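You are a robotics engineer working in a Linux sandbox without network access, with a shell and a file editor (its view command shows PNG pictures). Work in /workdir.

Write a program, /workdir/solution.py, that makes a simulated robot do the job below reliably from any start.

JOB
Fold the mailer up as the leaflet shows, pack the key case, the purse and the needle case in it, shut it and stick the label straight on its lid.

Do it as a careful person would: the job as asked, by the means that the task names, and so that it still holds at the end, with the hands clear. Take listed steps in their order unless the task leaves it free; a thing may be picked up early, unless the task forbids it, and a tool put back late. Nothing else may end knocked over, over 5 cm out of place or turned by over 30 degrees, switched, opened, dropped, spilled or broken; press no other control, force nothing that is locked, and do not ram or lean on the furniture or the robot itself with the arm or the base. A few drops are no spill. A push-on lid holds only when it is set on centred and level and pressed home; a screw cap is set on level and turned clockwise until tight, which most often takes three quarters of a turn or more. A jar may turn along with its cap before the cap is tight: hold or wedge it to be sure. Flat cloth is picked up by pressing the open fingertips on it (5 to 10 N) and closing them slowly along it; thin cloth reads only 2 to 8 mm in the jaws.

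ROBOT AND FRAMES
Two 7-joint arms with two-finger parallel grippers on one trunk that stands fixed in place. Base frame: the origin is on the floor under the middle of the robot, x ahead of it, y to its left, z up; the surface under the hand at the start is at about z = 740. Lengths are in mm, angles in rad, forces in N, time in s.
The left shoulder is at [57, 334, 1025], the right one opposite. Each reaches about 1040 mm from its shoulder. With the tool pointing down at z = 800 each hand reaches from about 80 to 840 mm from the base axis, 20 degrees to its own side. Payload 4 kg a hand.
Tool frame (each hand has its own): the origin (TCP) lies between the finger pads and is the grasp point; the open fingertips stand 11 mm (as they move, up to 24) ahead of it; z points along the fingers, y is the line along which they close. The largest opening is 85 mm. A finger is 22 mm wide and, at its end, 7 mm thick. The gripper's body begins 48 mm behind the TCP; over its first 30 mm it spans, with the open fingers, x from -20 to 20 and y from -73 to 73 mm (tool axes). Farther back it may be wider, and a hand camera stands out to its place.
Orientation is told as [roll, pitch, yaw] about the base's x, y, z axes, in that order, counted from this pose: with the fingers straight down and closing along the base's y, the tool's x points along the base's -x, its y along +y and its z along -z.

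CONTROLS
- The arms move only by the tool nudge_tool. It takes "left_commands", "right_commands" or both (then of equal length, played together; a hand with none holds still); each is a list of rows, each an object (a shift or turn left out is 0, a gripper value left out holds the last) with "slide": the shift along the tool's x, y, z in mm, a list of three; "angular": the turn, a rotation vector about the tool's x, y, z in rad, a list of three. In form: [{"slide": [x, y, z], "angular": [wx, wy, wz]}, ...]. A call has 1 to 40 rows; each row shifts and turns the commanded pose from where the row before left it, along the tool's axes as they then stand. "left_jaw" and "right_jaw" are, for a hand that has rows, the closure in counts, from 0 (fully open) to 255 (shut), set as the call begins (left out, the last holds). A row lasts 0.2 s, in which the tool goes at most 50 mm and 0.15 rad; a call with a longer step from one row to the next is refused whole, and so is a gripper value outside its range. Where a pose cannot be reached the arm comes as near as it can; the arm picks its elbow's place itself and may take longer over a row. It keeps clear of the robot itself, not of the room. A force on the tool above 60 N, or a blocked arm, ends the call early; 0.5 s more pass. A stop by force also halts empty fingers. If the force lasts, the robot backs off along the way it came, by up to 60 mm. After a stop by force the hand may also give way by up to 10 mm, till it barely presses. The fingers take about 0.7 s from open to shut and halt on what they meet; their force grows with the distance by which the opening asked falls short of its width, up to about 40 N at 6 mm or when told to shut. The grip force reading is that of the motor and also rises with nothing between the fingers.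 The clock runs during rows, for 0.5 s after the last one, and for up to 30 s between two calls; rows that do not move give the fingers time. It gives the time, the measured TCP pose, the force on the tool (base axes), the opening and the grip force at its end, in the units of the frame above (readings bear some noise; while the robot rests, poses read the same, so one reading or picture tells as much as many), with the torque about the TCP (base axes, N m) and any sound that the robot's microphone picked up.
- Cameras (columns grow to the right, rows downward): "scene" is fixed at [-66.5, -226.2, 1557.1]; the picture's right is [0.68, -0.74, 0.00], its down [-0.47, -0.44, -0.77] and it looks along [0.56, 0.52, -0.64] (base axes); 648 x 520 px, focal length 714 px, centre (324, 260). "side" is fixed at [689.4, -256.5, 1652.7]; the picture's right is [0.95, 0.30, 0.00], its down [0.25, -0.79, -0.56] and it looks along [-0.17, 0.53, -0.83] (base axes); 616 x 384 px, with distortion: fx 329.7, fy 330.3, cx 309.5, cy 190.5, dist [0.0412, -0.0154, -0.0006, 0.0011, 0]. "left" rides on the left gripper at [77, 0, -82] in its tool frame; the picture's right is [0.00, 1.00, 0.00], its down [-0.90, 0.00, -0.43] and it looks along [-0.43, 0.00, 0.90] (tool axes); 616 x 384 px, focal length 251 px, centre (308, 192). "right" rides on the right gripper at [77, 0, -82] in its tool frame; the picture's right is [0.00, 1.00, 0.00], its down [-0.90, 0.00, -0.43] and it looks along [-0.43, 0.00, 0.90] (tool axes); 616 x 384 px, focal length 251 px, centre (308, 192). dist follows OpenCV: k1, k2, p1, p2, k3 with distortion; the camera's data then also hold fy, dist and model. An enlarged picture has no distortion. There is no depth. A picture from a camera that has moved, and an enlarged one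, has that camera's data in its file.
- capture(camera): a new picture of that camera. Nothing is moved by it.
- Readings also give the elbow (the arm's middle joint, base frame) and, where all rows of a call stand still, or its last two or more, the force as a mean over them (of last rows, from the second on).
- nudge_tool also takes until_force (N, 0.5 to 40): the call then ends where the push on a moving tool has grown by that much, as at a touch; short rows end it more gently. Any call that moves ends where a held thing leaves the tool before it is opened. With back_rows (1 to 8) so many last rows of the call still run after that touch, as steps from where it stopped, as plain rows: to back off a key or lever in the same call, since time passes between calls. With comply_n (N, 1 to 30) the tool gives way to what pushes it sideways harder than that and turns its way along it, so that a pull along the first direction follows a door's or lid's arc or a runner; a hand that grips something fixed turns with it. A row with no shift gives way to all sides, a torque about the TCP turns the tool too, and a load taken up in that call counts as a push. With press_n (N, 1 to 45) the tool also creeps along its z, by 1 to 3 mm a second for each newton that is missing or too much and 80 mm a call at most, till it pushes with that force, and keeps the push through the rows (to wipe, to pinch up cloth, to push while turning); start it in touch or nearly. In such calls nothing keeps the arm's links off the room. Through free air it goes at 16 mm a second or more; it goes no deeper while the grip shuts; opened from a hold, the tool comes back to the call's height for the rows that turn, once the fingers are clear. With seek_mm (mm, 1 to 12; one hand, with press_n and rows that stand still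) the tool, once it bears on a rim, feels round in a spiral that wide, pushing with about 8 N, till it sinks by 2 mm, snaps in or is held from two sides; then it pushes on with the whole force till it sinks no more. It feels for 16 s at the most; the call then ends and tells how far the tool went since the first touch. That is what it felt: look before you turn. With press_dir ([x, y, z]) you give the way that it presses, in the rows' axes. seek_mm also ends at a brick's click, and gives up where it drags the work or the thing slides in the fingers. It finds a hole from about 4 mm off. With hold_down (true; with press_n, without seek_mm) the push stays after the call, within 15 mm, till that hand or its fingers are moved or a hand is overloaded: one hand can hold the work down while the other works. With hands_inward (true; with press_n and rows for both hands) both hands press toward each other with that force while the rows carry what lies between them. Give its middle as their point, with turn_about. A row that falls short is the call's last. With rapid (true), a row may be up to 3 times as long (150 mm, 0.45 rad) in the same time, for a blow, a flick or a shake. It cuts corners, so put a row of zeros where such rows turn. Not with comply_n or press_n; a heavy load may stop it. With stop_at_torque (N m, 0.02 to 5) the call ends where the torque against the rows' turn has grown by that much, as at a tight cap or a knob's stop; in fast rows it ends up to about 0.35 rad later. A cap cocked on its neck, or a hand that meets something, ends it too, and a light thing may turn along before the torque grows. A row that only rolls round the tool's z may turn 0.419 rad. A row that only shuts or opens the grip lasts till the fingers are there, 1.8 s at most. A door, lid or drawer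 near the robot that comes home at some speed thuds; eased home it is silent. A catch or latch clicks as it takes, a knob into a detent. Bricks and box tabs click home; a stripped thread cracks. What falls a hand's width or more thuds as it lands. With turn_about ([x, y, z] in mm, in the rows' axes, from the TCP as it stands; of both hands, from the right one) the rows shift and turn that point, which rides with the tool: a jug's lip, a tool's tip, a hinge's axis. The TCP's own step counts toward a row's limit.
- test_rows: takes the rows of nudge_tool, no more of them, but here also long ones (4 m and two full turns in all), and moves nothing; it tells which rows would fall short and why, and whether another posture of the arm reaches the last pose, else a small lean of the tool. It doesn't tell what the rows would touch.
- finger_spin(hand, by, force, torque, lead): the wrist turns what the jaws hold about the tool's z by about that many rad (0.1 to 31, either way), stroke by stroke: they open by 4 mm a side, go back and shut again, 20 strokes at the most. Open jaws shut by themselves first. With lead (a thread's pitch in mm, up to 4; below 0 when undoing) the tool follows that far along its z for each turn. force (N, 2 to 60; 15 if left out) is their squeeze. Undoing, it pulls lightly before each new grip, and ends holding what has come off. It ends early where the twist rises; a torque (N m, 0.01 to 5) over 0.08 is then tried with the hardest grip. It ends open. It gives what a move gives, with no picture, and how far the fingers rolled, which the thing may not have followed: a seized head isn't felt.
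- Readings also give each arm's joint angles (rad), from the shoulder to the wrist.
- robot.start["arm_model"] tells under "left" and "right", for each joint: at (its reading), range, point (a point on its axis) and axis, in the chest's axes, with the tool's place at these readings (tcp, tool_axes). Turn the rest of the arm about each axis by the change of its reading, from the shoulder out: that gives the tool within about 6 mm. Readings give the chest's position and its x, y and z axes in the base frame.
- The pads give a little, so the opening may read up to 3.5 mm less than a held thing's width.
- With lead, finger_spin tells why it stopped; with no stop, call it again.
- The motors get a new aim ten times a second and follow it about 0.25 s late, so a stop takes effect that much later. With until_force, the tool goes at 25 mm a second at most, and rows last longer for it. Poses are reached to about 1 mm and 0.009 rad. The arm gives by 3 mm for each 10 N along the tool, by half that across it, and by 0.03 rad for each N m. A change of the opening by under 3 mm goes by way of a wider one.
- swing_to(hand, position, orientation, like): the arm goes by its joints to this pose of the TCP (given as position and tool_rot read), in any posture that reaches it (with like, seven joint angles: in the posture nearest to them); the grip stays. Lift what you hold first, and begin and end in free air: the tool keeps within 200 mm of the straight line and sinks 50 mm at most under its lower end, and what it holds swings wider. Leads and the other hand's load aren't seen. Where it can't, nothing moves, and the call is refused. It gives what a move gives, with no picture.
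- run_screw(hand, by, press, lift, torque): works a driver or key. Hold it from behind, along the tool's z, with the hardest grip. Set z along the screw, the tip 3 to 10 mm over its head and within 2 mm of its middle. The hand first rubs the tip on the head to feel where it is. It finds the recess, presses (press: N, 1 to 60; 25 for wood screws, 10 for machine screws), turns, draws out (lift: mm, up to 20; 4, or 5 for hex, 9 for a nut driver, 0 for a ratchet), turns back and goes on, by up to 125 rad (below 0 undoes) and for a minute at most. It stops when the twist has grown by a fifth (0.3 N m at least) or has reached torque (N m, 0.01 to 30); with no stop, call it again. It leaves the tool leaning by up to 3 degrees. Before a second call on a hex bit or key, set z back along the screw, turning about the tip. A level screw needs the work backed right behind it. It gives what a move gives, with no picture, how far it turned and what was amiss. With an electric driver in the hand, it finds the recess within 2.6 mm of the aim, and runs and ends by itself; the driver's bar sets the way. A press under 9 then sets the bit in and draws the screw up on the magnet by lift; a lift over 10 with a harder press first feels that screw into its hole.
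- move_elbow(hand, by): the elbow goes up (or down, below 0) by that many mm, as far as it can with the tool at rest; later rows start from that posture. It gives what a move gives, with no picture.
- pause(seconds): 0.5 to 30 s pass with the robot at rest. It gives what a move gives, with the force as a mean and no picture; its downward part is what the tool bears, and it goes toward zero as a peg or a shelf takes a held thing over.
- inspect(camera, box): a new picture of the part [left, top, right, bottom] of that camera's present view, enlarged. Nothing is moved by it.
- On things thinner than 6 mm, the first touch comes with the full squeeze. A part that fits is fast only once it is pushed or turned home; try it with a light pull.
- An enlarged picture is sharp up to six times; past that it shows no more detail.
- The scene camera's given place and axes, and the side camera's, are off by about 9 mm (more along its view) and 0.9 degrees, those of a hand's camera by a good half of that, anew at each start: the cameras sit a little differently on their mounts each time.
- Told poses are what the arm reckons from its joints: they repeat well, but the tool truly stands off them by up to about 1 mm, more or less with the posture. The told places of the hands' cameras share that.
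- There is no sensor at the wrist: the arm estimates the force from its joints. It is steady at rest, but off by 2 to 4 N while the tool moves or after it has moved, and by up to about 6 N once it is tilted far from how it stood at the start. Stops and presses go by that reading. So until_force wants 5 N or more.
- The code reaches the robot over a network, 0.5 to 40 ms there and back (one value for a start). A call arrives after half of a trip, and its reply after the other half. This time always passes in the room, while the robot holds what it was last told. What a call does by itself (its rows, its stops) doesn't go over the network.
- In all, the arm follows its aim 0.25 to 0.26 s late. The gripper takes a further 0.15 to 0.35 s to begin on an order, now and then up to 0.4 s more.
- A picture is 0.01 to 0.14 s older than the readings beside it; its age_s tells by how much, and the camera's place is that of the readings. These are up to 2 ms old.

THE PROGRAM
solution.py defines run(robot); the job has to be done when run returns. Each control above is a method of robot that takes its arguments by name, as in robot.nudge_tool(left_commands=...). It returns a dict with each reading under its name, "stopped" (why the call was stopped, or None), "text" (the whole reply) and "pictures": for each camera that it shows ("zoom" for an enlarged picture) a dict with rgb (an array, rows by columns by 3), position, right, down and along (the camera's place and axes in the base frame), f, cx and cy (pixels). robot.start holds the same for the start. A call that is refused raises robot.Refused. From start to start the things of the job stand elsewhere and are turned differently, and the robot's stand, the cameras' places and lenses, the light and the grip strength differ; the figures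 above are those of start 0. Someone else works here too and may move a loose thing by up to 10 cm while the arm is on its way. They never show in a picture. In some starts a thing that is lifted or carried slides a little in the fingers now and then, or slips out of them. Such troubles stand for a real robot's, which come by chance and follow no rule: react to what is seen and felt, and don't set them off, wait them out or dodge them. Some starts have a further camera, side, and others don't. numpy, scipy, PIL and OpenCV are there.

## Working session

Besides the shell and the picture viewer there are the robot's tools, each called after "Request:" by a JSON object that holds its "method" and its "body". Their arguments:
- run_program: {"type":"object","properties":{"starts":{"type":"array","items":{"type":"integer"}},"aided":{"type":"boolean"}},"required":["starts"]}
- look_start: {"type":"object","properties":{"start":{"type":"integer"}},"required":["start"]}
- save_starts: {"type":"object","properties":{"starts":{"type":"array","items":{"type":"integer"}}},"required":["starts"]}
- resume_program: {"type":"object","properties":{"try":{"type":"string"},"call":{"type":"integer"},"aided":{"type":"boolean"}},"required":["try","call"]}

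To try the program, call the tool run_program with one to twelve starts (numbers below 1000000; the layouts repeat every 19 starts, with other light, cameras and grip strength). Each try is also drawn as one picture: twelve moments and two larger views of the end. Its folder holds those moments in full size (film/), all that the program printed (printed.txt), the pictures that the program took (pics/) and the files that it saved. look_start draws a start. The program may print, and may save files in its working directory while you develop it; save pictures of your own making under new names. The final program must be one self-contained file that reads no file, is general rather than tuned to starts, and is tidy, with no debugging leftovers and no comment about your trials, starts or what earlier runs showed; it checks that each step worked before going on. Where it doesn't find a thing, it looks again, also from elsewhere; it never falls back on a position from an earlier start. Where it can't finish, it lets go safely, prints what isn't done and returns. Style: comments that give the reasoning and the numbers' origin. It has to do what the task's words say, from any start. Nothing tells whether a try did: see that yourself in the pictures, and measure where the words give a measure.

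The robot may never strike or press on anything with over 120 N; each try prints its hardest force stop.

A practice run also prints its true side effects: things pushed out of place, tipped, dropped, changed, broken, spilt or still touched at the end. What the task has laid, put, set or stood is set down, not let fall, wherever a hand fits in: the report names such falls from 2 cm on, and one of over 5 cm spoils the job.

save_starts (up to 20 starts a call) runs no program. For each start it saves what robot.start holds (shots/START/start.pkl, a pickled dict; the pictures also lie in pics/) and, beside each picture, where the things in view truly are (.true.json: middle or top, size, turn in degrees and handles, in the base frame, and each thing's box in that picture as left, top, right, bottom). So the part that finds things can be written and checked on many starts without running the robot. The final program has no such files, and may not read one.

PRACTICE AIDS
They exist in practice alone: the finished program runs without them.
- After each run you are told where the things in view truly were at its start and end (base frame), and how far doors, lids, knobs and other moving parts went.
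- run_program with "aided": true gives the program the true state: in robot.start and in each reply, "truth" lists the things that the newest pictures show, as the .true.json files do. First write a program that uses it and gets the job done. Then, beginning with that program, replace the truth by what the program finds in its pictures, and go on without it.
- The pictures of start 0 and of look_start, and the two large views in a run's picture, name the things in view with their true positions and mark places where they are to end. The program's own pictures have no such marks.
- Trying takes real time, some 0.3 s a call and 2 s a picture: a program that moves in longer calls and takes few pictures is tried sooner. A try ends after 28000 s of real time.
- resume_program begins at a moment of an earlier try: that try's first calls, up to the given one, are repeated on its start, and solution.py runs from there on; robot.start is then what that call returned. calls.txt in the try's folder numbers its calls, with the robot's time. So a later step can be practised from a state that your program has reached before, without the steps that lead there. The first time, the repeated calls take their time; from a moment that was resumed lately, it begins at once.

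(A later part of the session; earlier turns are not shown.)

Request:
{"method": "run_program", "body": {"starts": [136,137,138,139,140,141,142,143,144,145,146,147]}}

```text
start 136: the program ran to its end; ended at 1051 s after 608 calls; force stops 0; side effects: none; picture: runs/099_start136/film.png
truly, at the start (base frame, mm): mailer middle [409.0, 266.0, 741.0], turned -97.0 degrees; key case middle [376.0, 573.0, 748.0], turned 154.0 degrees; mailer inside top [412.0, 265.0, 743.0], turned -97.0 degrees; purse middle [564.0, 605.0, 749.0], turned 5.0 degrees; needle case middle [296.0, 469.0, 748.0], turned 178.0 degrees; label middle [575.0, 5.0, 815.0], turned -78.0 degrees; mailer right inner wall middle [383.0, 59.0, 741.0], turned to 0.0 degrees (shut 90.0, open 0.0); mailer right wall top middle [388.0, 96.0, 741.0], turned to 0.0 degrees (shut 90.0, open 0.0); mailer right outer wall middle [392.0, 134.0, 741.0], turned to 0.0 degrees (shut 90.0, open 0.0); leather gusset middle [493.0, -153.0, 805.0], turned -90.0 degrees; mailer left inner wall middle [434.0, 472.0, 741.0], turned to 0.0 degrees (shut 90.0, open 0.0); mailer right front ear middle [300.0, 156.0, 741.0], turned to -0.0 degrees (shut 90.0, open 0.0); mailer right back ear middle [487.0, 133.0, 741.0], turned to 0.0 degrees (shut 90.0, open 0.0); pocket wall middle [434.0, -205.0, 805.0], turned -90.0 degrees; mailer left wall top middle [429.0, 435.0, 741.0], turned to 0.0 degrees (shut 90.0, open 0.0); label feeder middle [611.0, 12.0, 777.0], turned -78.0 degrees
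truly, at the end (base frame, mm): mailer middle [603.0, 238.0, 741.0], turned -100.0 degrees; mailer inside top [607.0, 238.0, 743.0], turned -100.0 degrees; purse middle [600.0, 238.0, 769.0], turned -6.0 degrees; label middle [601.0, 217.0, 810.0], turned -100.0 degrees; mailer right wall top middle [587.0, 145.0, 810.0], turned to 94.1 degrees (shut 90.0, open 0.0); mailer right front ear middle [550.0, 151.0, 777.0], turned to 89.5 degrees (shut 90.0, open 0.0); mailer left wall top middle [620.0, 332.0, 810.0], turned to 93.3 degrees (shut 90.0, open 0.0); mailer right lid wing middle [589.0, 152.0, 782.0], turned to 88.1 degrees (shut 90.0, open 0.0); mailer right outer wall middle [586.0, 141.0, 776.0], turned to 89.6 degrees (shut 90.0, open 0.0); mailer right inner wall middle [587.0, 148.0, 776.0], turned to 86.3 degrees (shut 90.0, open 0.0); mailer lid middle [604.0, 238.0, 808.0], turned to 91.4 degrees (shut 90.0, open 0.0); mailer front wall middle [540.0, 250.0, 776.0], turned to 85.3 degrees (shut 90.0, open 0.0); mailer tuck flap middle [546.0, 249.0, 775.0], turned to 88.1 degrees (shut 90.0, open 0.0); mailer right back ear middle [619.0, 139.0, 774.0], turned to 89.6 degrees (shut 90.0, open 0.0); mailer left front ear middle [584.0, 338.0, 777.0], turned to 89.5 degrees (shut 90.0, open 0.0); mailer left lid wing middle [620.0, 324.0, 782.0], turned to 88.1 degrees (shut 90.0, open 0.0)
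truly, parts that move: mailer right inner wall turns from 90 (shut) to 0 (open) degrees: 0 at the start, 0 to 136.4 on the way, 86.3 at the end; mailer right wall top turns from 90 (shut) to 0 (open) degrees: 0 at the start, -0.4 to 94.6 on the way, 94.1 at the end; mailer right outer wall turns from 90 (shut) to 0 (open) degrees: 0 at the start, -0.1 to 90.5 on the way, 89.6 at the end; mailer left inner wall turns from 90 (shut) to 0 (open) degrees: 0 at the start, 0 to 138.1 on the way, 87 at the end; mailer right front ear turns from 90 (shut) to 0 (open) degrees: -0 at the start, -14.7 to 148.1 on the way, 89.5 at the end; mailer right back ear turns from 90 (shut) to 0 (open) degrees: 0 at the start, -25.7 to 149 on the way, 89.6 at the end; mailer left wall top turns from 90 (shut) to 0 (open) degrees: 0 at the start, -0.5 to 94.7 on the way, 93.3 at the end; mailer left back ear turns from 90 (shut) to 0 (open) degrees: 0 at the start, -25.7 to 143.4 on the way, 89.6 at the end
The mailer is folded, packed, shut and labelled.

start 137: the program ran to its end; ended at 1056 s after 589 calls; force stops 0; side effects: none; picture: runs/099_start137/film.png
truly, at the start (base frame, mm): mailer middle [593.0, 240.0, 741.0], turned -105.0 degrees; key case middle [422.0, 522.0, 748.0], turned 95.0 degrees; mailer inside top [597.0, 239.0, 743.0], turned -105.0 degrees; purse middle [479.0, 633.0, 749.0], turned 39.0 degrees; needle case middle [509.0, 483.0, 748.0], turned -123.0 degrees; label middle [727.0, -20.0, 815.0], turned -127.0 degrees; mailer right front ear middle [471.0, 145.0, 741.0], turned to -0.0 degrees (shut 90.0, open 0.0); mailer right inner wall middle [540.0, 39.0, 741.0], turned to 0.0 degrees (shut 90.0, open 0.0); mailer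 right wall top middle [550.0, 75.0, 741.0], turned to 0.0 degrees (shut 90.0, open 0.0); mailer left front ear middle [533.0, 382.0, 741.0], turned to -0.0 degrees (shut 90.0, open 0.0); mailer right outer wall middle [560.0, 111.0, 741.0], turned to 0.0 degrees (shut 90.0, open 0.0); mailer front wall middle [501.0, 264.0, 741.0], turned to 0.0 degrees (shut 90.0, open 0.0); mailer left wall top middle [637.0, 405.0, 741.0], turned to 0.0 degrees (shut 90.0, open 0.0); mailer left outer wall middle [627.0, 369.0, 741.0], turned to 0.0 degrees (shut 90.0, open 0.0); mailer left inner wall middle [646.0, 441.0, 741.0], turned to 0.0 degrees (shut 90.0, open 0.0); top frame middle [465.0, -255.0, 761.0], turned -90.0 degrees
truly, at the end (base frame, mm): mailer middle [603.0, 238.0, 741.0], turned -92.0 degrees; key case middle [599.0, 238.0, 751.0], turned 178.0 degrees; mailer inside top [607.0, 238.0, 743.0], turned -92.0 degrees; purse middle [602.0, 239.0, 769.0], turned -6.0 degrees; label middle [603.0, 220.0, 810.0], turned -91.0 degrees; mailer right wall top middle [599.0, 143.0, 810.0], turned to 91.8 degrees (shut 90.0, open 0.0); mailer left wall top middle [606.0, 333.0, 810.0], turned to 91.7 degrees (shut 90.0, open 0.0); mailer right front ear middle [562.0, 145.0, 777.0], turned to 89.5 degrees (shut 90.0, open 0.0); mailer right outer wall middle [599.0, 140.0, 776.0], turned to 89.6 degrees (shut 90.0, open 0.0); mailer right lid wing middle [600.0, 150.0, 782.0], turned to 88.1 degrees (shut 90.0, open 0.0); mailer right inner wall middle [599.0, 146.0, 776.0], turned to 88.6 degrees (shut 90.0, open 0.0); mailer left front ear middle [569.0, 335.0, 777.0], turned to 89.5 degrees (shut 90.0, open 0.0); mailer left lid wing middle [607.0, 326.0,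 782.0], turned to 88.1 degrees (shut 90.0, open 0.0); mailer left outer wall middle [606.0, 337.0, 776.0], turned to 89.6 degrees (shut 90.0, open 0.0); mailer left inner wall middle [606.0, 330.0, 776.0], turned to 88.7 degrees (shut 90.0, open 0.0); mailer lid middle [603.0, 238.0, 808.0], turned to 91.4 degrees (shut 90.0, open 0.0)
truly, parts that move: mailer right front ear turns from 90 (shut) to 0 (open) degrees: -0 at the start, -16.1 to 148.7 on the way, 89.5 at the end; mailer right inner wall turns from 90 (shut) to 0 (open) degrees: 0 at the start, 0 to 136.7 on the way, 88.6 at the end; mailer right wall top turns from 90 (shut) to 0 (open) degrees: 0 at the start, -0.6 to 92.9 on the way, 91.8 at the end; mailer left front ear turns from 90 (shut) to 0 (open) degrees: -0 at the start, -16.1 to 148.8 on the way, 89.5 at the end; mailer right outer wall turns from 90 (shut) to 0 (open) degrees: 0 at the start, -0.1 to 90.6 on the way, 89.6 at the end; mailer front wall turns from 90 (shut) to 0 (open) degrees: 0 at the start, 0 to 142.3 on the way, 85.1 at the end; mailer left wall top turns from 90 (shut) to 0 (open) degrees: 0 at the start, -0.8 to 93.7 on the way, 91.7 at the end; mailer left outer wall turns from 90 (shut) to 0 (open) degrees: 0 at the start, 0 to 90.4 on the way, 89.6 at the end
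The mailer is folded, packed, shut and labelled.

start 138: the program ran to its end; ended at 975 s after 554 calls; force stops 0; side effects: none; picture: runs/099_start138/film.png
truly, at the start (base frame, mm): mailer middle [472.0, 286.0, 741.0], turned -111.0 degrees; key case middle [408.0, 636.0, 748.0], turned -71.0 degrees; mailer inside top [476.0, 285.0, 743.0], turned -111.0 degrees; purse middle [308.0, 635.0, 749.0], turned -114.0 degrees; needle case middle [553.0, 682.0, 748.0], turned 176.0 degrees; label middle [587.0, 20.0, 815.0], turned -124.0 degrees; mailer right inner wall middle [398.0, 92.0, 742.0], turned to 0.0 degrees (shut 90.0, open 0.0); mailer right wall top middle [412.0, 126.0, 742.0], turned to 0.0 degrees (shut 90.0, open 0.0); leather gusset middle [543.0, -153.0, 805.0], turned -90.0 degrees; pocket wall middle [484.0, -205.0, 805.0], turned -90.0 degrees; mailer right outer wall middle [425.0, 162.0, 742.0], turned to 0.0 degrees (shut 90.0, open 0.0); top frame middle [365.0, -205.0, 761.0], turned -90.0 degrees; mailer left inner wall middle [546.0, 481.0, 742.0], turned to 0.0 degrees (shut 90.0, open 0.0); mailer right back ear middle [517.0, 138.0, 742.0], turned to 0.0 degrees (shut 90.0, open 0.0); mailer left front ear middle [427.0, 434.0, 742.0], turned to 0.0 degrees (shut 90.0, open 0.0); frame rest middle [365.0, -205.0, 748.0], turned -90.0 degrees
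truly, at the end (base frame, mm): mailer middle [602.0, 235.0, 741.0], turned -93.0 degrees; key case middle [597.0, 237.0, 751.0], turned -2.0 degrees; mailer inside top [606.0, 235.0, 743.0], turned -93.0 degrees; purse middle [599.0, 236.0, 769.0], turned 179.0 degrees; needle case middle [607.0, 228.0, 786.0], turned 180.0 degrees; label middle [604.0, 215.0, 810.0], turned -92.0 degrees; mailer right wall top middle [597.0, 140.0, 810.0], turned to 92.6 degrees (shut 90.0, open 0.0); mailer left wall top middle [608.0, 330.0, 810.0], turned to 94.4 degrees (shut 90.0, open 0.0); mailer right front ear middle [561.0, 142.0, 777.0], turned to 89.5 degrees (shut 90.0, open 0.0); mailer right lid wing middle [598.0, 148.0, 782.0], turned to 88.1 degrees (shut 90.0, open 0.0); mailer right outer wall middle [597.0, 137.0, 776.0], turned to 89.6 degrees (shut 90.0, open 0.0); mailer right inner wall middle [597.0, 144.0, 776.0], turned to 87.7 degrees (shut 90.0, open 0.0); label feeder middle [615.0, -2.0, 777.0], turned -123.0 degrees; mailer left front ear middle [572.0, 332.0, 777.0], turned to 89.5 degrees (shut 90.0, open 0.0); mailer left lid wing middle [608.0, 323.0, 782.0], turned to 88.1 degrees (shut 90.0, open 0.0); mailer left outer wall middle [608.0, 334.0, 776.0], turned to 89.7 degrees (shut 90.0, open 0.0)
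truly, parts that move: mailer right inner wall turns from 90 (shut) to 0 (open) degrees: 0 at the start, 0 to 140.3 on the way, 87.7 at the end; mailer right wall top turns from 90 (shut) to 0 (open) degrees: 0 at the start, -0.5 to 94 on the way, 92.6 at the end; mailer right outer wall turns from 90 (shut) to 0 (open) degrees: 0 at the start, -0.1 to 90.5 on the way, 89.6 at the end; mailer left inner wall turns from 90 (shut) to 0 (open) degrees: 0 at the start, 0 to 137.7 on the way, 86 at the end; mailer right back ear turns from 90 (shut) to 0 (open) degrees: 0 at the start, -23.4 to 153.8 on the way, 89.6 at the end; mailer left front ear turns from 90 (shut) to 0 (open) degrees: 0 at the start, -18.8 to 145.3 on the way, 89.5 at the end; mailer right front ear turns from 90 (shut) to 0 (open) degrees: -0 at the start, -18.8 to 148.5 on the way, 89.5 at the end; mailer left wall top turns from 90 (shut) to 0 (open) degrees: 0 at the start, -1.1 to 94.8 on the way, 94.4 at the end
The mailer is folded, packed, shut and labelled.

start 139: the program ran to its end; ended at 1055 s after 577 calls; force stops 0; side effects: none; picture: runs/099_start139/film.png
truly, at the start (base frame, mm): mailer middle [474.0, 230.0, 741.0], turned -85.0 degrees; key case middle [637.0, 472.0, 748.0], turned -154.0 degrees; mailer inside top [477.0, 230.0, 743.0], turned -85.0 degrees; purse middle [513.0, 636.0, 749.0], turned 64.0 degrees; needle case middle [501.0, 528.0, 748.0], turned -105.0 degrees; label middle [733.0, -69.0, 815.0], turned -87.0 degrees; mailer left inner wall middle [455.0, 437.0, 741.0], turned to 0.0 degrees (shut 90.0, open 0.0); mailer left wall top middle [459.0, 400.0, 741.0], turned to 0.0 degrees (shut 90.0, open 0.0); mailer right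 front ear middle [390.0, 99.0, 741.0], turned to -0.0 degrees (shut 90.0, open 0.0); mailer left outer wall middle [462.0, 362.0, 741.0], turned to 0.0 degrees (shut 90.0, open 0.0); mailer right outer wall middle [485.0, 97.0, 741.0], turned to 0.0 degrees (shut 90.0, open 0.0); mailer right wall top middle [488.0, 60.0, 741.0], turned to 0.0 degrees (shut 90.0, open 0.0); mailer left front ear middle [368.0, 344.0, 741.0], turned to -0.0 degrees (shut 90.0, open 0.0); mailer right inner wall middle [492.0, 22.0, 741.0], turned to 0.0 degrees (shut 90.0, open 0.0); mailer front wall middle [378.0, 221.0, 741.0], turned to 0.0 degrees (shut 90.0, open 0.0); mailer left back ear middle [557.0, 360.0, 741.0], turned to 0.0 degrees (shut 90.0, open 0.0)
truly, at the end (base frame, mm): mailer middle [603.0, 237.0, 741.0], turned -94.0 degrees; key case middle [601.0, 237.0, 751.0], turned 177.0 degrees; purse middle [601.0, 238.0, 769.0], turned -4.0 degrees; needle case middle [608.0, 238.0, 786.0], turned -5.0 degrees; label middle [603.0, 216.0, 810.0], turned -94.0 degrees; mailer right wall top middle [597.0, 142.0, 810.0], turned to 93.4 degrees (shut 90.0, open 0.0); mailer right front ear middle [561.0, 144.0, 777.0], turned to 89.5 degrees (shut 90.0, open 0.0); mailer left wall top middle [610.0, 332.0, 810.0], turned to 91.6 degrees (shut 90.0, open 0.0); mailer right lid wing middle [599.0, 149.0, 782.0], turned to 88.1 degrees (shut 90.0, open 0.0); mailer right outer wall middle [597.0, 138.0, 776.0], turned to 89.6 degrees (shut 90.0, open 0.0); mailer right inner wall middle [598.0, 145.0, 776.0], turned to 86.9 degrees (shut 90.0, open 0.0); mailer left front ear middle [573.0, 334.0, 777.0], turned to 89.5 degrees (shut 90.0, open 0.0); mailer left lid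 wing middle [610.0, 324.0, 782.0], turned to 88.4 degrees (shut 90.0, open 0.0); mailer front wall middle [539.0, 241.0, 776.0], turned to 85.5 degrees (shut 90.0, open 0.0); mailer tuck flap middle [545.0, 240.0, 775.0], turned to 88.2 degrees (shut 90.0, open 0.0); mailer left outer wall middle [610.0, 335.0, 776.0], turned to 89.6 degrees (shut 90.0, open 0.0)
truly, parts that move: mailer left inner wall turns from 90 (shut) to 0 (open) degrees: 0 at the start, 0 to 135.4 on the way, 88.5 at the end; mailer left wall top turns from 90 (shut) to 0 (open) degrees: 0 at the start, -0.5 to 94 on the way, 91.6 at the end; mailer right front ear turns from 90 (shut) to 0 (open) degrees: -0 at the start, -17.5 to 148.7 on the way, 89.5 at the end; mailer left outer wall turns from 90 (shut) to 0 (open) degrees: 0 at the start, 0 to 90.4 on the way, 89.6 at the end; mailer right outer wall turns from 90 (shut) to 0 (open) degrees: 0 at the start, -0.1 to 90.5 on the way, 89.6 at the end; mailer right wall top turns from 90 (shut) to 0 (open) degrees: 0 at the start, -0.5 to 94.4 on the way, 93.4 at the end; mailer left front ear turns from 90 (shut) to 0 (open) degrees: -0 at the start, -17.5 to 149.4 on the way, 89.5 at the end; mailer right inner wall turns from 90 (shut) to 0 (open) degrees: 0 at the start, 0 to 137.1 on the way, 86.9 at the end
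The mailer is folded, packed, shut and labelled.

start 140: the program ran to its end; ended at 1076 s after 609 calls; force stops 0; side effects: none; picture: runs/099_start140/film.png
truly, at the start (base frame, mm): mailer middle [446.0, 264.0, 741.0], turned 30.0 degrees; key case middle [494.0, 624.0, 748.0], turned -154.0 degrees; mailer inside top [444.0, 267.0, 743.0], turned 30.0 degrees; purse middle [650.0, 711.0, 749.0], turned 152.0 degrees; needle case middle [645.0, 597.0, 748.0], turned -52.0 degrees; label middle [583.0, -4.0, 815.0], turned -73.0 degrees; mailer left front ear middle [387.0, 121.0, 741.0], turned to -0.0 degrees (shut 90.0, open 0.0); mailer left wall top middle [298.0, 178.0, 741.0], turned to -0.0 degrees (shut 90.0, open 0.0); mailer left inner wall middle [266.0, 160.0, 741.0], turned to -0.0 degrees (shut 90.0, open 0.0); top frame middle [415.0, -205.0, 761.0], turned -90.0 degrees; mailer left outer wall middle [331.0, 197.0, 741.0], turned to -0.0 degrees (shut 90.0, open 0.0); pocket wall middle [534.0, -205.0, 805.0], turned -90.0 degrees; leather gusset middle [593.0, -153.0, 805.0], turned -90.0 degrees; label feeder middle [618.0, 6.0, 777.0], turned -73.0 degrees; mailer right lid wing middle [448.0, 486.0, 741.0], turned to 0.0 degrees (shut 90.0, open 0.0); frame rest middle [415.0, -205.0, 748.0], turned -90.0 degrees
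truly, at the end (base frame, mm): mailer middle [602.0, 236.0, 741.0], turned -94.0 degrees; key case middle [598.0, 235.0, 751.0], turned 177.0 degrees; mailer inside top [606.0, 236.0, 743.0], turned -94.0 degrees; purse middle [602.0, 234.0, 769.0], turned 178.0 degrees; needle case middle [608.0, 234.0, 786.0], turned -4.0 degrees; label middle [603.0, 214.0, 810.0], turned -94.0 degrees; mailer right wall top middle [596.0, 141.0, 811.0], turned to 89.3 degrees (shut 90.0, open 0.0); mailer right front ear middle [559.0, 144.0, 777.0], turned to 89.5 degrees (shut 90.0, open 0.0); mailer left wall top middle [608.0, 331.0, 811.0], turned to 90.0 degrees (shut 90.0, open 0.0); mailer right lid wing middle [597.0, 149.0, 782.0], turned to 88.5 degrees (shut 90.0, open 0.0); mailer right outer wall middle [596.0, 138.0, 776.0], turned to 89.6 degrees (shut 90.0, open 0.0); mailer right inner wall middle [596.0, 145.0, 777.0], turned to 90.7 degrees (shut 90.0, open 0.0); mailer front wall middle [538.0, 241.0, 776.0], turned to 84.6 degrees (shut 90.0, open 0.0); mailer left front ear middle [571.0, 334.0, 777.0], turned to 89.5 degrees (shut 90.0, open 0.0); mailer lid middle [603.0, 236.0, 808.0], turned to 91.4 degrees (shut 90.0, open 0.0); mailer tuck flap middle [543.0, 240.0, 775.0], turned to 88.1 degrees (shut 90.0, open 0.0)
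truly, parts that move: mailer left front ear turns from 90 (shut) to 0 (open) degrees: -0 at the start, -18.8 to 146.6 on the way, 89.5 at the end; mailer left wall top turns from 90 (shut) to 0 (open) degrees: -0 at the start, -0.6 to 91 on the way, 90 at the end; mailer left inner wall turns from 90 (shut) to 0 (open) degrees: -0 at the start, -0 to 111.2 on the way, 89.4 at the end; mailer left outer wall turns from 90 (shut) to 0 (open) degrees: -0 at the start, -0 to 90 on the way, 89.6 at the end; mailer right lid wing turns from 90 (shut) to 0 (open) degrees: 0 at the start, -1.5 to 95.9 on the way, 88.5 at the end; mailer tuck flap turns from 90 (shut) to 0 (open) degrees: -0 at the start, -13.6 to 111.3 on the way, 88.1 at the end; mailer front wall turns from 90 (shut) to 0 (open) degrees: 0 at the start, 0 to 143.3 on the way, 84.6 at the end; mailer lid turns from 90 (shut) to 0 (open) degrees: -0 at the start, -0.2 to 91.4 on the way, 91.4 at the end
The mailer is folded, packed, shut and labelled.

start 141: the program ran to its end; ended at 1031 s after 588 calls; force stops 0; side effects: none; picture: runs/099_start141/film.png
truly, at the start (base frame, mm): mailer middle [372.0, 331.0, 741.0], turned -105.0 degrees; key case middle [326.0, 596.0, 748.0], turned -96.0 degrees; mailer inside top [375.0, 330.0, 743.0], turned -105.0 degrees; purse middle [603.0, 492.0, 749.0], turned -64.0 degrees; needle case middle [460.0, 751.0, 748.0], turned -81.0 degrees; label middle [668.0, 40.0, 815.0], turned -59.0 degrees; mailer right inner wall middle [319.0, 129.0, 741.0], turned to 0.0 degrees (shut 90.0, open 0.0); mailer right wall top middle [328.0, 165.0, 741.0], turned to 0.0 degrees (shut 90.0, open 0.0); leather gusset middle [543.0, -153.0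, 805.0], turned -90.0 degrees; pocket wall middle [484.0, -205.0, 805.0], turned -90.0 degrees; mailer right back ear middle [432.0, 188.0, 741.0], turned to 0.0 degrees (shut 90.0, open 0.0); top frame middle [365.0, -205.0, 761.0], turned -90.0 degrees; mailer right outer wall middle [338.0, 202.0, 741.0], turned to 0.0 degrees (shut 90.0, open 0.0); frame rest middle [365.0, -205.0, 748.0], turned -90.0 degrees; mailer right lid wing middle [528.0, 173.0, 741.0], turned to 0.0 degrees (shut 90.0, open 0.0); mailer left outer wall middle [405.0, 459.0, 741.0], turned to 0.0 degrees (shut 90.0, open 0.0)
truly, at the end (base frame, mm): mailer middle [604.0, 255.0, 741.0], turned -93.0 degrees; key case middle [602.0, 256.0, 751.0], turned 177.0 degrees; purse middle [602.0, 257.0, 769.0], turned -4.0 degrees; needle case middle [607.0, 258.0, 786.0], turned 176.0 degrees; label middle [606.0, 234.0, 810.0], turned -92.0 degrees; mailer right wall top middle [600.0, 160.0, 810.0], turned to 92.5 degrees (shut 90.0, open 0.0); mailer left wall top middle [609.0, 350.0, 810.0], turned to 90.6 degrees (shut 90.0, open 0.0); mailer right front ear middle [563.0, 162.0, 777.0], turned to 89.5 degrees (shut 90.0, open 0.0); mailer right lid wing middle [601.0, 167.0, 782.0], turned to 88.1 degrees (shut 90.0, open 0.0); mailer right outer wall middle [599.0, 156.0, 776.0], turned to 89.6 degrees (shut 90.0, open 0.0); mailer right inner wall middle [600.0, 163.0, 776.0], turned to 87.9 degrees (shut 90.0, open 0.0); mailer left front ear middle [573.0, 352.0, 777.0], turned to 89.5 degrees (shut 90.0, open 0.0); mailer left lid wing middle [610.0, 342.0, 782.0], turned to 88.1 degrees (shut 90.0, open 0.0); mailer left outer wall middle [609.0, 353.0, 776.0], turned to 89.6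 degrees (shut 90.0, open 0.0); mailer left inner wall middle [609.0, 347.0, 776.0], turned to 89.7 degrees (shut 90.0, open 0.0); mailer front wall middle [540.0, 258.0, 776.0], turned to 85.6 degrees (shut 90.0, open 0.0)
truly, parts that move: mailer right inner wall turns from 90 (shut) to 0 (open) degrees: 0 at the start, 0 to 138.5 on the way, 87.9 at the end; mailer right wall top turns from 90 (shut) to 0 (open) degrees: 0 at the start, -0.7 to 94.1 on the way, 92.5 at the end; mailer right back ear turns from 90 (shut) to 0 (open) degrees: 0 at the start, -23.4 to 149 on the way, 89.6 at the end; mailer right outer wall turns from 90 (shut) to 0 (open) degrees: 0 at the start, -0.1 to 90.5 on the way, 89.6 at the end; mailer right lid wing turns from 90 (shut) to 0 (open) degrees: 0 at the start, 0 to 96.2 on the way, 88.1 at the end; mailer left outer wall turns from 90 (shut) to 0 (open) degrees: 0 at the start, -0.1 to 90.4 on the way, 89.6 at the end; mailer left inner wall turns from 90 (shut) to 0 (open) degrees: 0 at the start, 0 to 138.4 on the way, 89.7 at the end; mailer left wall top turns from 90 (shut) to 0 (open) degrees: 0 at the start, -0.8 to 93.8 on the way, 90.6 at the end
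The mailer is folded, packed, shut and labelled.

start 142: the program ran to its end; ended at 1023 s after 568 calls; force stops 0; side effects: none; picture: runs/099_start142/film.png
truly, at the start (base frame, mm): mailer middle [527.0, 213.0, 741.0], turned -120.0 degrees; key case middle [479.0, 590.0, 748.0], turned 115.0 degrees; mailer inside top [530.0, 211.0, 743.0], turned -120.0 degrees; purse middle [714.0, 549.0, 749.0], turned -86.0 degrees; needle case middle [615.0, 547.0, 748.0], turned -40.0 degrees; label middle [695.0, -71.0, 815.0], turned -91.0 degrees; mailer right inner wall middle [422.0, 33.0, 741.0], turned to 0.0 degrees (shut 90.0, open 0.0); mailer right wall top middle [441.0, 65.0, 741.0], turned to 0.0 degrees (shut 90.0, open 0.0); mailer right front ear middle [383.0, 155.0, 741.0], turned to -0.0 degrees (shut 90.0, open 0.0); mailer right outer wall middle [460.0, 98.0, 741.0], turned to 0.0 degrees (shut 90.0, open 0.0); mailer left front ear middle [507.0, 366.0, 741.0], turned to -0.0 degrees (shut 90.0, open 0.0); button tin middle [30.0, 650.0, 1017.0], turned 0.0 degrees; lid middle [30.0, 650.0, 1093.0], turned 0.0 degrees; mailer right back ear middle [547.0, 59.0, 741.0], turned to 0.0 degrees (shut 90.0, open 0.0); mailer front wall middle [444.0, 261.0, 741.0], turned to 0.0 degrees (shut 90.0, open 0.0); mailer left outer wall middle [594.0, 328.0, 741.0], turned to 0.0 degrees (shut 90.0, open 0.0)
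truly, at the end (base frame, mm): mailer middle [602.0, 235.0, 741.0], turned -93.0 degrees; key case middle [597.0, 234.0, 751.0], turned -2.0 degrees; mailer inside top [606.0, 235.0, 743.0], turned -93.0 degrees; purse middle [600.0, 234.0, 769.0], turned 178.0 degrees; needle case middle [609.0, 231.0, 786.0], turned 0.0 degrees; label middle [601.0, 214.0, 810.0], turned -94.0 degrees; mailer lid middle [603.0, 235.0, 808.0], turned to 91.1 degrees (shut 90.0, open 0.0); mailer right wall top middle [597.0, 140.0, 810.0], turned to 92.9 degrees (shut 90.0, open 0.0); mailer front wall middle [538.0, 239.0, 776.0], turned to 85.4 degrees (shut 90.0, open 0.0); mailer tuck flap middle [543.0, 238.0, 775.0], turned to 88.4 degrees (shut 90.0, open 0.0); mailer back wall middle [663.0, 232.0, 776.0], turned to 91.1 degrees (shut 90.0, open 0.0); mailer right front ear middle [560.0, 142.0, 777.0], turned to 89.5 degrees (shut 90.0, open 0.0); mailer left wall top middle [608.0, 330.0, 810.0], turned to 91.4 degrees (shut 90.0, open 0.0); mailer right lid wing middle [598.0, 147.0, 782.0], turned to 88.1 degrees (shut 90.0, open 0.0); mailer right inner wall middle [597.0, 143.0, 776.0], turned to 87.4 degrees (shut 90.0, open 0.0); mailer right back ear middle [630.0, 138.0, 774.0], turned to 89.6 degrees (shut 90.0, open 0.0)
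truly, parts that move: mailer right inner wall turns from 90 (shut) to 0 (open) degrees: 0 at the start, 0 to 140.4 on the way, 87.4 at the end; mailer right wall top turns from 90 (shut) to 0 (open) degrees: 0 at the start, -0.6 to 94.2 on the way, 92.9 at the end; mailer right front ear turns from 90 (shut) to 0 (open) degrees: -0 at the start, -17.9 to 151.3 on the way, 89.5 at the end; mailer right outer wall turns from 90 (shut) to 0 (open) degrees: 0 at the start, -0.1 to 90.5 on the way, 89.6 at the end; mailer left front ear turns from 90 (shut) to 0 (open) degrees: -0 at the start, -17.9 to 151.5 on the way, 89.5 at the end; mailer right back ear turns from 90 (shut) to 0 (open) degrees: 0 at the start, -24.7 to 154.5 on the way, 89.6 at the end; mailer front wall turns from 90 (shut) to 0 (open) degrees: 0 at the start, -0.1 to 142.9 on the way, 85.4 at the end; mailer left outer wall turns from 90 (shut) to 0 (open) degrees: 0 at the start, 0 to 90.4 on the way, 89.6 at the end
Stopped: a move was stopped (right hand out of reach, approached as far as the arm can: row 1 (row 1: the arm would meet the other arm; short by 36.0 mm and 0.0 rad)). Not done: stick the label on.

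start 143: the program ran to its end; ended at 1045 s after 576 calls; force stops 0; side effects: none; picture: runs/099_start143/film.png
truly, at the start (base frame, mm): mailer middle [451.0, 184.0, 741.0], turned -98.0 degrees; key case middle [347.0, 659.0, 748.0], turned 16.0 degrees; mailer inside top [455.0, 184.0, 743.0], turned -98.0 degrees; purse middle [343.0, 552.0, 749.0], turned 100.0 degrees; needle case middle [603.0, 603.0, 748.0], turned 92.0 degrees; label middle [672.0, -25.0, 815.0], turned -119.0 degrees; mailer right wall top middle [429.0, 15.0, 741.0], turned to 0.0 degrees (shut 90.0, open 0.0); mailer right front ear middle [341.0, 76.0, 741.0], turned to -0.0 degrees (shut 90.0, open 0.0); mailer right outer wall middle [434.0, 52.0, 741.0], turned to 0.0 degrees (shut 90.0, open 0.0); mailer right inner wall middle [424.0, -22.0, 741.0], turned to 0.0 degrees (shut 90.0, open 0.0); mailer right back ear middle [529.0, 50.0, 741.0], turned to 0.0 degrees (shut 90.0, open 0.0); mailer front wall middle [357.0, 197.0, 741.0], turned to 0.0 degrees (shut 90.0, open 0.0); leather gusset middle [543.0, -203.0, 805.0], turned -90.0 degrees; mailer back wall middle [547.0, 171.0, 741.0], turned to -0.0 degrees (shut 90.0, open 0.0); pocket wall middle [484.0, -255.0, 805.0], turned -90.0 degrees; mailer right lid wing middle [626.0, 47.0, 741.0], turned to 0.0 degrees (shut 90.0, open 0.0)
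truly, at the end (base frame, mm): mailer middle [607.0, 234.0, 741.0], turned -91.0 degrees; key case middle [603.0, 234.0, 751.0], turned 180.0 degrees; mailer inside top [611.0, 234.0, 743.0], turned -91.0 degrees; purse middle [604.0, 233.0, 769.0], turned 178.0 degrees; needle case middle [610.0, 234.0, 786.0], turned 0.0 degrees; label middle [608.0, 213.0, 810.0], turned -91.0 degrees; mailer right wall top middle [604.0, 139.0, 810.0], turned to 93.5 degrees (shut 90.0, open 0.0); mailer left wall top middle [609.0, 329.0, 810.0], turned to 92.3 degrees (shut 90.0, open 0.0); mailer right front ear middle [568.0, 140.0, 777.0], turned to 89.5 degrees (shut 90.0, open 0.0); mailer right lid wing middle [605.0, 146.0, 782.0], turned to 88.2 degrees (shut 90.0, open 0.0); mailer right outer wall middle [604.0, 136.0, 776.0], turned to 89.6 degrees (shut 90.0, open 0.0); mailer right inner wall middle [604.0, 142.0, 776.0], turned to 86.7 degrees (shut 90.0, open 0.0); mailer left front ear middle [573.0, 330.0, 777.0], turned to 89.5 degrees (shut 90.0, open 0.0); mailer left lid wing middle [610.0, 322.0, 782.0], turned to 88.1 degrees (shut 90.0, open 0.0); mailer left outer wall middle [609.0, 333.0, 776.0], turned to 89.6 degrees (shut 90.0, open 0.0); mailer left inner wall middle [609.0, 326.0, 776.0], turned to 88.1 degrees (shut 90.0, open 0.0)
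truly, parts that move: mailer right wall top turns from 90 (shut) to 0 (open) degrees: 0 at the start, -0.5 to 94.3 on the way, 93.5 at the end; mailer right front ear turns from 90 (shut) to 0 (open) degrees: -0 at the start, -14.3 to 148.4 on the way, 89.5 at the end; mailer right outer wall turns from 90 (shut) to 0 (open) degrees: 0 at the start, -0.1 to 90.8 on the way, 89.6 at the end; mailer right inner wall turns from 90 (shut) to 0 (open) degrees: 0 at the start, 0 to 136.2 on the way, 86.7 at the end; mailer right back ear turns from 90 (shut) to 0 (open) degrees: 0 at the start, -25 to 152.3 on the way, 89.6 at the end; mailer front wall turns from 90 (shut) to 0 (open) degrees: 0 at the start, 0 to 141.9 on the way, 85.2 at the end; mailer back wall turns from 90 (shut) to 0 (open) degrees: -0 at the start, -0.1 to 146.8 on the way, 91 at the end; mailer right lid wing turns from 90 (shut) to 0 (open) degrees: 0 at the start, -0.9 to 96.5 on the way, 88.2 at the end
The mailer is folded, packed, shut and labelled.

start 144: the program ran to its end; ended at 1056 s after 593 calls; force stops 0; side effects: none; picture: runs/099_start144/film.png
truly, at the start (base frame, mm): mailer middle [419.0, 266.0, 741.0], turned -86.0 degrees; key case middle [367.0, 606.0, 748.0], turned -110.0 degrees; mailer inside top [423.0, 267.0, 743.0], turned -86.0 degrees; purse middle [513.0, 533.0, 749.0], turned 77.0 degrees; needle case middle [553.0, 711.0, 748.0], turned -39.0 degrees; label middle [641.0, -2.0, 815.0], turned -107.0 degrees; mailer right wall top middle [430.0, 96.0, 741.0], turned to 0.0 degrees (shut 90.0, open 0.0); mailer right inner wall middle [433.0, 59.0, 741.0], turned to 0.0 degrees (shut 90.0, open 0.0); mailer right outer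 wall middle [428.0, 134.0, 741.0], turned to 0.0 degrees (shut 90.0, open 0.0); mailer right back ear middle [522.0, 150.0, 741.0], turned to 0.0 degrees (shut 90.0, open 0.0); mailer right front ear middle [333.0, 138.0, 741.0], turned to -0.0 degrees (shut 90.0, open 0.0); leather gusset middle [543.0, -153.0, 805.0], turned -90.0 degrees; mailer right lid wing middle [617.0, 166.0, 741.0], turned to 0.0 degrees (shut 90.0, open 0.0); mailer left inner wall middle [406.0, 474.0, 741.0], turned to 0.0 degrees (shut 90.0, open 0.0); mailer back wall middle [515.0, 272.0, 741.0], turned to -0.0 degrees (shut 90.0, open 0.0); label feeder middle [676.0, -13.0, 777.0], turned -107.0 degrees
truly, at the end (base frame, mm): mailer middle [604.0, 236.0, 741.0], turned -92.0 degrees; key case middle [600.0, 236.0, 751.0], turned -2.0 degrees; mailer inside top [608.0, 236.0, 743.0], turned -92.0 degrees; purse middle [603.0, 235.0, 769.0], turned -2.0 degrees; needle case middle [606.0, 237.0, 786.0], turned -3.0 degrees; label middle [604.0, 213.0, 810.0], turned -93.0 degrees; mailer right wall top middle [600.0, 141.0, 810.0], turned to 94.0 degrees (shut 90.0, open 0.0); mailer left wall top middle [608.0, 331.0, 810.0], turned to 91.1 degrees (shut 90.0, open 0.0); mailer right front ear middle [563.0, 143.0, 777.0], turned to 89.5 degrees (shut 90.0, open 0.0); mailer right lid wing middle [601.0, 148.0, 782.0], turned to 88.3 degrees (shut 90.0, open 0.0); mailer right outer wall middle [599.0, 138.0, 776.0], turned to 89.6 degrees (shut 90.0, open 0.0); mailer right inner wall middle [600.0, 144.0, 776.0], turned to 86.1 degrees (shut 90.0, open 0.0); mailer left front ear middle [571.0, 333.0, 777.0], turned to 89.5 degrees (shut 90.0, open 0.0); mailer left lid wing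 middle [608.0, 324.0, 782.0], turned to 88.1 degrees (shut 90.0, open 0.0); mailer left outer wall middle [608.0, 334.0, 776.0], turned to 89.6 degrees (shut 90.0, open 0.0); mailer left inner wall middle [608.0, 328.0, 776.0], turned to 89.2 degrees (shut 90.0, open 0.0)
truly, parts that move: mailer right wall top turns from 90 (shut) to 0 (open) degrees: 0 at the start, -0.6 to 94.3 on the way, 94 at the end; mailer right inner wall turns from 90 (shut) to 0 (open) degrees: 0 at the start, 0 to 111.4 on the way, 86.1 at the end; mailer right outer wall turns from 90 (shut) to 0 (open) degrees: 0 at the start, 0 to 90.7 on the way, 89.6 at the end; mailer right back ear turns from 90 (shut) to 0 (open) degrees: 0 at the start, -23.3 to 151.9 on the way, 89.6 at the end; mailer right front ear turns from 90 (shut) to 0 (open) degrees: -0 at the start, -17.3 to 148.7 on the way, 89.5 at the end; mailer right lid wing turns from 90 (shut) to 0 (open) degrees: 0 at the start, -0.4 to 96.6 on the way, 88.3 at the end; mailer left inner wall turns from 90 (shut) to 0 (open) degrees: 0 at the start, 0 to 138.4 on the way, 89.2 at the end; mailer back wall turns from 90 (shut) to 0 (open) degrees: -0 at the start, -0.1 to 146.2 on the way, 90.9 at the end
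The mailer is folded, packed, shut and labelled.

start 145: the program ran to its end; ended at 1077 s after 584 calls; force stops 0; side effects: none; picture: runs/099_start145/film.png
truly, at the start (base frame, mm): mailer middle [516.0, 251.0, 741.0], turned -89.0 degrees; key case middle [454.0, 633.0, 748.0], turned 70.0 degrees; mailer inside top [520.0, 251.0, 743.0], turned -89.0 degrees; purse middle [681.0, 603.0, 749.0], turned 160.0 degrees; needle case middle [645.0, 478.0, 748.0], turned 106.0 degrees; label middle [651.0, 0.0, 815.0], turned -75.0 degrees; mailer right front ear middle [425.0, 126.0, 741.0], turned to -0.0 degrees (shut 90.0, open 0.0); mailer right inner wall middle [521.0, 43.0, 741.0], turned to 0.0 degrees (shut 90.0, open 0.0); mailer right wall top middle [521.0, 80.0, 741.0], turned to 0.0 degrees (shut 90.0, open 0.0); mailer right outer wall middle [520.0, 118.0, 741.0], turned to 0.0 degrees (shut 90.0, open 0.0); mailer left inner wall middle [511.0, 459.0, 741.0], turned to 0.0 degrees (shut 90.0, open 0.0); mailer left wall top middle [512.0, 422.0, 741.0], turned to 0.0 degrees (shut 90.0, open 0.0); top frame middle [465.0, -205.0, 761.0], turned -90.0 degrees; frame rest middle [465.0, -205.0, 748.0], turned -90.0 degrees; mailer front wall middle [421.0, 248.0, 741.0], turned to 0.0 degrees (shut 90.0, open 0.0); mailer left outer wall middle [513.0, 384.0, 741.0], turned to 0.0 degrees (shut 90.0, open 0.0)
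truly, at the end (base frame, mm): mailer middle [604.0, 237.0, 741.0], turned -94.0 degrees; key case middle [599.0, 238.0, 751.0], turned -3.0 degrees; mailer inside top [608.0, 237.0, 743.0], turned -94.0 degrees; purse middle [603.0, 237.0, 769.0], turned 176.0 degrees; needle case middle [612.0, 235.0, 786.0], turned 178.0 degrees; label middle [604.0, 215.0, 810.0], turned -95.0 degrees; mailer right wall top middle [597.0, 142.0, 810.0], turned to 92.7 degrees (shut 90.0, open 0.0); mailer right front ear middle [560.0, 145.0, 777.0], turned to 89.5 degrees (shut 90.0, open 0.0); mailer left wall top middle [611.0, 332.0, 810.0], turned to 92.0 degrees (shut 90.0, open 0.0); mailer right lid wing middle [598.0, 149.0, 782.0], turned to 88.1 degrees (shut 90.0, open 0.0); mailer right outer wall middle [596.0, 139.0, 776.0], turned to 89.6 degrees (shut 90.0, open 0.0); mailer right inner wall middle [597.0, 145.0, 776.0], turned to 87.7 degrees (shut 90.0, open 0.0); mailer front wall middle [539.0, 242.0, 776.0], turned to 85.2 degrees (shut 90.0, open 0.0); mailer lid middle [604.0, 237.0, 808.0], turned to 91.4 degrees (shut 90.0, open 0.0); mailer tuck flap middle [545.0, 241.0, 775.0], turned to 88.1 degrees (shut 90.0, open 0.0); mailer left front ear middle [574.0, 335.0, 777.0], turned to 89.5 degrees (shut 90.0, open 0.0)
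truly, parts that move: mailer right front ear turns from 90 (shut) to 0 (open) degrees: -0 at the start, -14.7 to 149.1 on the way, 89.5 at the end; mailer right inner wall turns from 90 (shut) to 0 (open) degrees: 0 at the start, 0 to 137.2 on the way, 87.7 at the end; mailer right wall top turns from 90 (shut) to 0 (open) degrees: 0 at the start, -0.6 to 94.1 on the way, 92.7 at the end; mailer right outer wall turns from 90 (shut) to 0 (open) degrees: 0 at the start, -0.1 to 90.5 on the way, 89.6 at the end; mailer left inner wall turns from 90 (shut) to 0 (open) degrees: 0 at the start, 0 to 111.4 on the way, 87.4 at the end; mailer left wall top turns from 90 (shut) to 0 (open) degrees: 0 at the start, -0.5 to 95.2 on the way, 92 at the end; mailer front wall turns from 90 (shut) to 0 (open) degrees: 0 at the start, 0 to 142.1 on the way, 85.2 at the end; mailer left outer wall turns from 90 (shut) to 0 (open) degrees: 0 at the start, 0 to 90.4 on the way, 89.6 at the end
The mailer is folded, packed, shut and labelled.

start 146: the program ran to its end; ended at 1074 s after 589 calls; force stops 0; side effects: none; picture: runs/099_start146/film.png
truly, at the start (base frame, mm): mailer middle [564.0, 178.0, 741.0], turned -68.0 degrees; key case middle [430.0, 544.0, 748.0], turned 174.0 degrees; mailer inside top [568.0, 180.0, 743.0], turned -68.0 degrees; purse middle [567.0, 504.0, 749.0], turned 142.0 degrees; needle case middle [713.0, 596.0, 748.0], turned 39.0 degrees; label middle [788.0, -24.0, 815.0], turned -117.0 degrees; mailer left inner wall middle [487.0, 372.0, 741.0], turned to 0.0 degrees (shut 90.0, open 0.0); mailer left wall top middle [501.0, 337.0, 741.0], turned to 0.0 degrees (shut 90.0, open 0.0); mailer left back ear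 middle [607.0, 327.0, 742.0], turned to 0.0 degrees (shut 90.0, open 0.0); mailer left outer wall middle [515.0, 302.0, 741.0], turned to -0.0 degrees (shut 90.0, open 0.0); mailer left lid wing middle [700.0, 354.0, 742.0], turned to 0.0 degrees (shut 90.0, open 0.0); mailer front wall middle [475.0, 143.0, 742.0], turned to 0.0 degrees (shut 90.0, open 0.0); mailer right front ear middle [521.0, 29.0, 742.0], turned to 0.0 degrees (shut 90.0, open 0.0); leaflet middle [881.0, 573.0, 873.0], turned -91.0 degrees; mailer left front ear middle [431.0, 257.0, 742.0], turned to -0.0 degrees (shut 90.0, open 0.0); mailer right outer wall middle [613.0, 55.0, 742.0], turned to 0.0 degrees (shut 90.0, open 0.0)
truly, at the end (base frame, mm): mailer middle [605.0, 237.0, 741.0], turned -93.0 degrees; key case middle [600.0, 241.0, 751.0], turned -4.0 degrees; mailer inside top [609.0, 237.0, 743.0], turned -93.0 degrees; purse middle [602.0, 237.0, 769.0], turned 177.0 degrees; needle case middle [604.0, 236.0, 786.0], turned -5.0 degrees; label middle [604.0, 216.0, 810.0], turned -93.0 degrees; mailer right wall top middle [599.0, 142.0, 810.0], turned to 93.5 degrees (shut 90.0, open 0.0); mailer left wall top middle [611.0, 332.0, 810.0], turned to 93.4 degrees (shut 90.0, open 0.0); mailer right front ear middle [563.0, 144.0, 777.0], turned to 89.5 degrees (shut 90.0, open 0.0); mailer right lid wing middle [601.0, 149.0, 782.0], turned to 88.1 degrees (shut 90.0, open 0.0); mailer right outer wall middle [599.0, 139.0, 776.0], turned to 89.6 degrees (shut 90.0, open 0.0); mailer right inner wall middle [600.0, 145.0, 776.0], turned to 86.9 degrees (shut 90.0, open 0.0); mailer left front ear middle [574.0, 334.0, 777.0], turned to 89.5 degrees (shut 90.0, open 0.0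); mailer left lid wing middle [611.0, 325.0, 782.0], turned to 88.1 degrees (shut 90.0, open 0.0); mailer left outer wall middle [611.0, 335.0, 776.0], turned to 89.6 degrees (shut 90.0, open 0.0); mailer left inner wall middle [611.0, 329.0, 776.0], turned to 87.0 degrees (shut 90.0, open 0.0)
truly, parts that move: mailer left inner wall turns from 90 (shut) to 0 (open) degrees: 0 at the start, 0 to 138.6 on the way, 87 at the end; mailer left wall top turns from 90 (shut) to 0 (open) degrees: 0 at the start, -0.9 to 94.7 on the way, 93.4 at the end; mailer left back ear turns from 90 (shut) to 0 (open) degrees: 0 at the start, -25.7 to 143.9 on the way, 89.6 at the end; mailer left outer wall turns from 90 (shut) to 0 (open) degrees: -0 at the start, -0.1 to 90.4 on the way, 89.6 at the end; mailer left lid wing turns from 90 (shut) to 0 (open) degrees: 0 at the start, -1 to 96.2 on the way, 88.1 at the end; mailer front wall turns from 90 (shut) to 0 (open) degrees: 0 at the start, 0 to 143.4 on the way, 85.8 at the end; mailer right front ear turns from 90 (shut) to 0 (open) degrees: 0 at the start, -19.1 to 149.3 on the way, 89.5 at the end; mailer left front ear turns from 90 (shut) to 0 (open) degrees: -0 at the start, -19.1 to 147.3 on the way, 89.5 at the end
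The mailer is folded, packed, shut and labelled.

start 147: the program ran to its end; ended at 1112 s after 631 calls; force stops 0; side effects: none; picture: runs/099_start147/film.png
truly, at the start (base frame, mm): mailer middle [477.0, 252.0, 741.0], turned -118.0 degrees; key case middle [366.0, 452.0, 748.0], turned 36.0 degrees; mailer inside top [481.0, 250.0, 743.0], turned -118.0 degrees; purse middle [617.0, 588.0, 749.0], turned -35.0 degrees; needle case middle [513.0, 540.0, 748.0], turned -33.0 degrees; label middle [602.0, -50.0, 815.0], turned -90.0 degrees; mailer left front ear middle [450.0, 405.0, 741.0], turned to -0.0 degrees (shut 90.0, open 0.0); mailer right inner wall middle [380.0, 68.0, 741.0], turned to 0.0 degrees (shut 90.0, open 0.0); mailer right wall top middle [398.0, 101.0, 741.0], turned to 0.0 degrees (shut 90.0, open 0.0); mailer front wall middle [392.0, 297.0, 741.0], turned to 0.0 degrees (shut 90.0, open 0.0); mailer right outer wall middle [415.0, 134.0, 741.0], turned to 0.0 degrees (shut 90.0, open 0.0); mailer right back ear middle [504.0, 100.0, 741.0], turned to 0.0 degrees (shut 90.0, open 0.0); mailer left outer wall middle [539.0, 370.0, 741.0], turned to 0.0 degrees (shut 90.0, open 0.0); mailer left wall top middle [556.0, 404.0, 741.0], turned to 0.0 degrees (shut 90.0, open 0.0); mailer left inner wall middle [574.0, 437.0, 741.0], turned to 0.0 degrees (shut 90.0, open 0.0); mailer right front ear middle [336.0, 188.0, 741.0], turned to -0.0 degrees (shut 90.0, open 0.0)
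truly, at the end (base frame, mm): mailer middle [600.0, 236.0, 741.0], turned -93.0 degrees; key case middle [599.0, 238.0, 751.0], turned -2.0 degrees; mailer inside top [604.0, 236.0, 743.0], turned -93.0 degrees; purse middle [601.0, 235.0, 769.0], turned -4.0 degrees; needle case middle [603.0, 237.0, 786.0], turned -1.0 degrees; label middle [602.0, 216.0, 810.0], turned -93.0 degrees; mailer right wall top middle [595.0, 141.0, 810.0], turned to 92.9 degrees (shut 90.0, open 0.0); mailer right front ear middle [558.0, 143.0, 777.0], turned to 89.5 degrees (shut 90.0, open 0.0); mailer left wall top middle [606.0, 331.0, 810.0], turned to 92.3 degrees (shut 90.0, open 0.0); mailer right lid wing middle [597.0, 149.0, 782.0], turned to 88.1 degrees (shut 90.0, open 0.0); mailer right outer wall middle [595.0, 138.0, 776.0], turned to 89.6 degrees (shut 90.0, open 0.0); mailer right inner wall middle [595.0, 145.0, 776.0], turned to 87.5 degrees (shut 90.0, open 0.0); mailer left front ear middle [569.0, 333.0, 777.0], turned to 89.5 degrees (shut 90.0, open 0.0); mailer left lid wing middle [607.0, 324.0, 782.0], turned to 88.6 degrees (shut 90.0, open 0.0); mailer left outer wall middle [606.0, 335.0, 776.0], turned to 89.6 degrees (shut 90.0, open 0.0); mailer left inner wall middle [606.0, 328.0, 776.0], turned to 87.6 degrees (shut 90.0, open 0.0)
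truly, parts that move: mailer left front ear turns from 90 (shut) to 0 (open) degrees: -0 at the start, -15 to 147.4 on the way, 89.5 at the end; mailer right inner wall turns from 90 (shut) to 0 (open) degrees: 0 at the start, 0 to 135.4 on the way, 87.5 at the end; mailer right wall top turns from 90 (shut) to 0 (open) degrees: 0 at the start, -0.5 to 94.1 on the way, 92.9 at the end; mailer front wall turns from 90 (shut) to 0 (open) degrees: 0 at the start, 0 to 142.2 on the way, 85.2 at the end; mailer right outer wall turns from 90 (shut) to 0 (open) degrees: 0 at the start, -0.1 to 90.5 on the way, 89.6 at the end; mailer right back ear turns from 90 (shut) to 0 (open) degrees: 0 at the start, -22.8 to 151.8 on the way, 89.6 at the end; mailer left outer wall turns from 90 (shut) to 0 (open) degrees: 0 at the start, 0 to 90.4 on the way, 89.6 at the end; mailer left wall top turns from 90 (shut) to 0 (open) degrees: 0 at the start, -0.5 to 94.6 on the way, 92.3 at the end
The mailer is folded, packed, shut and labelled.
```

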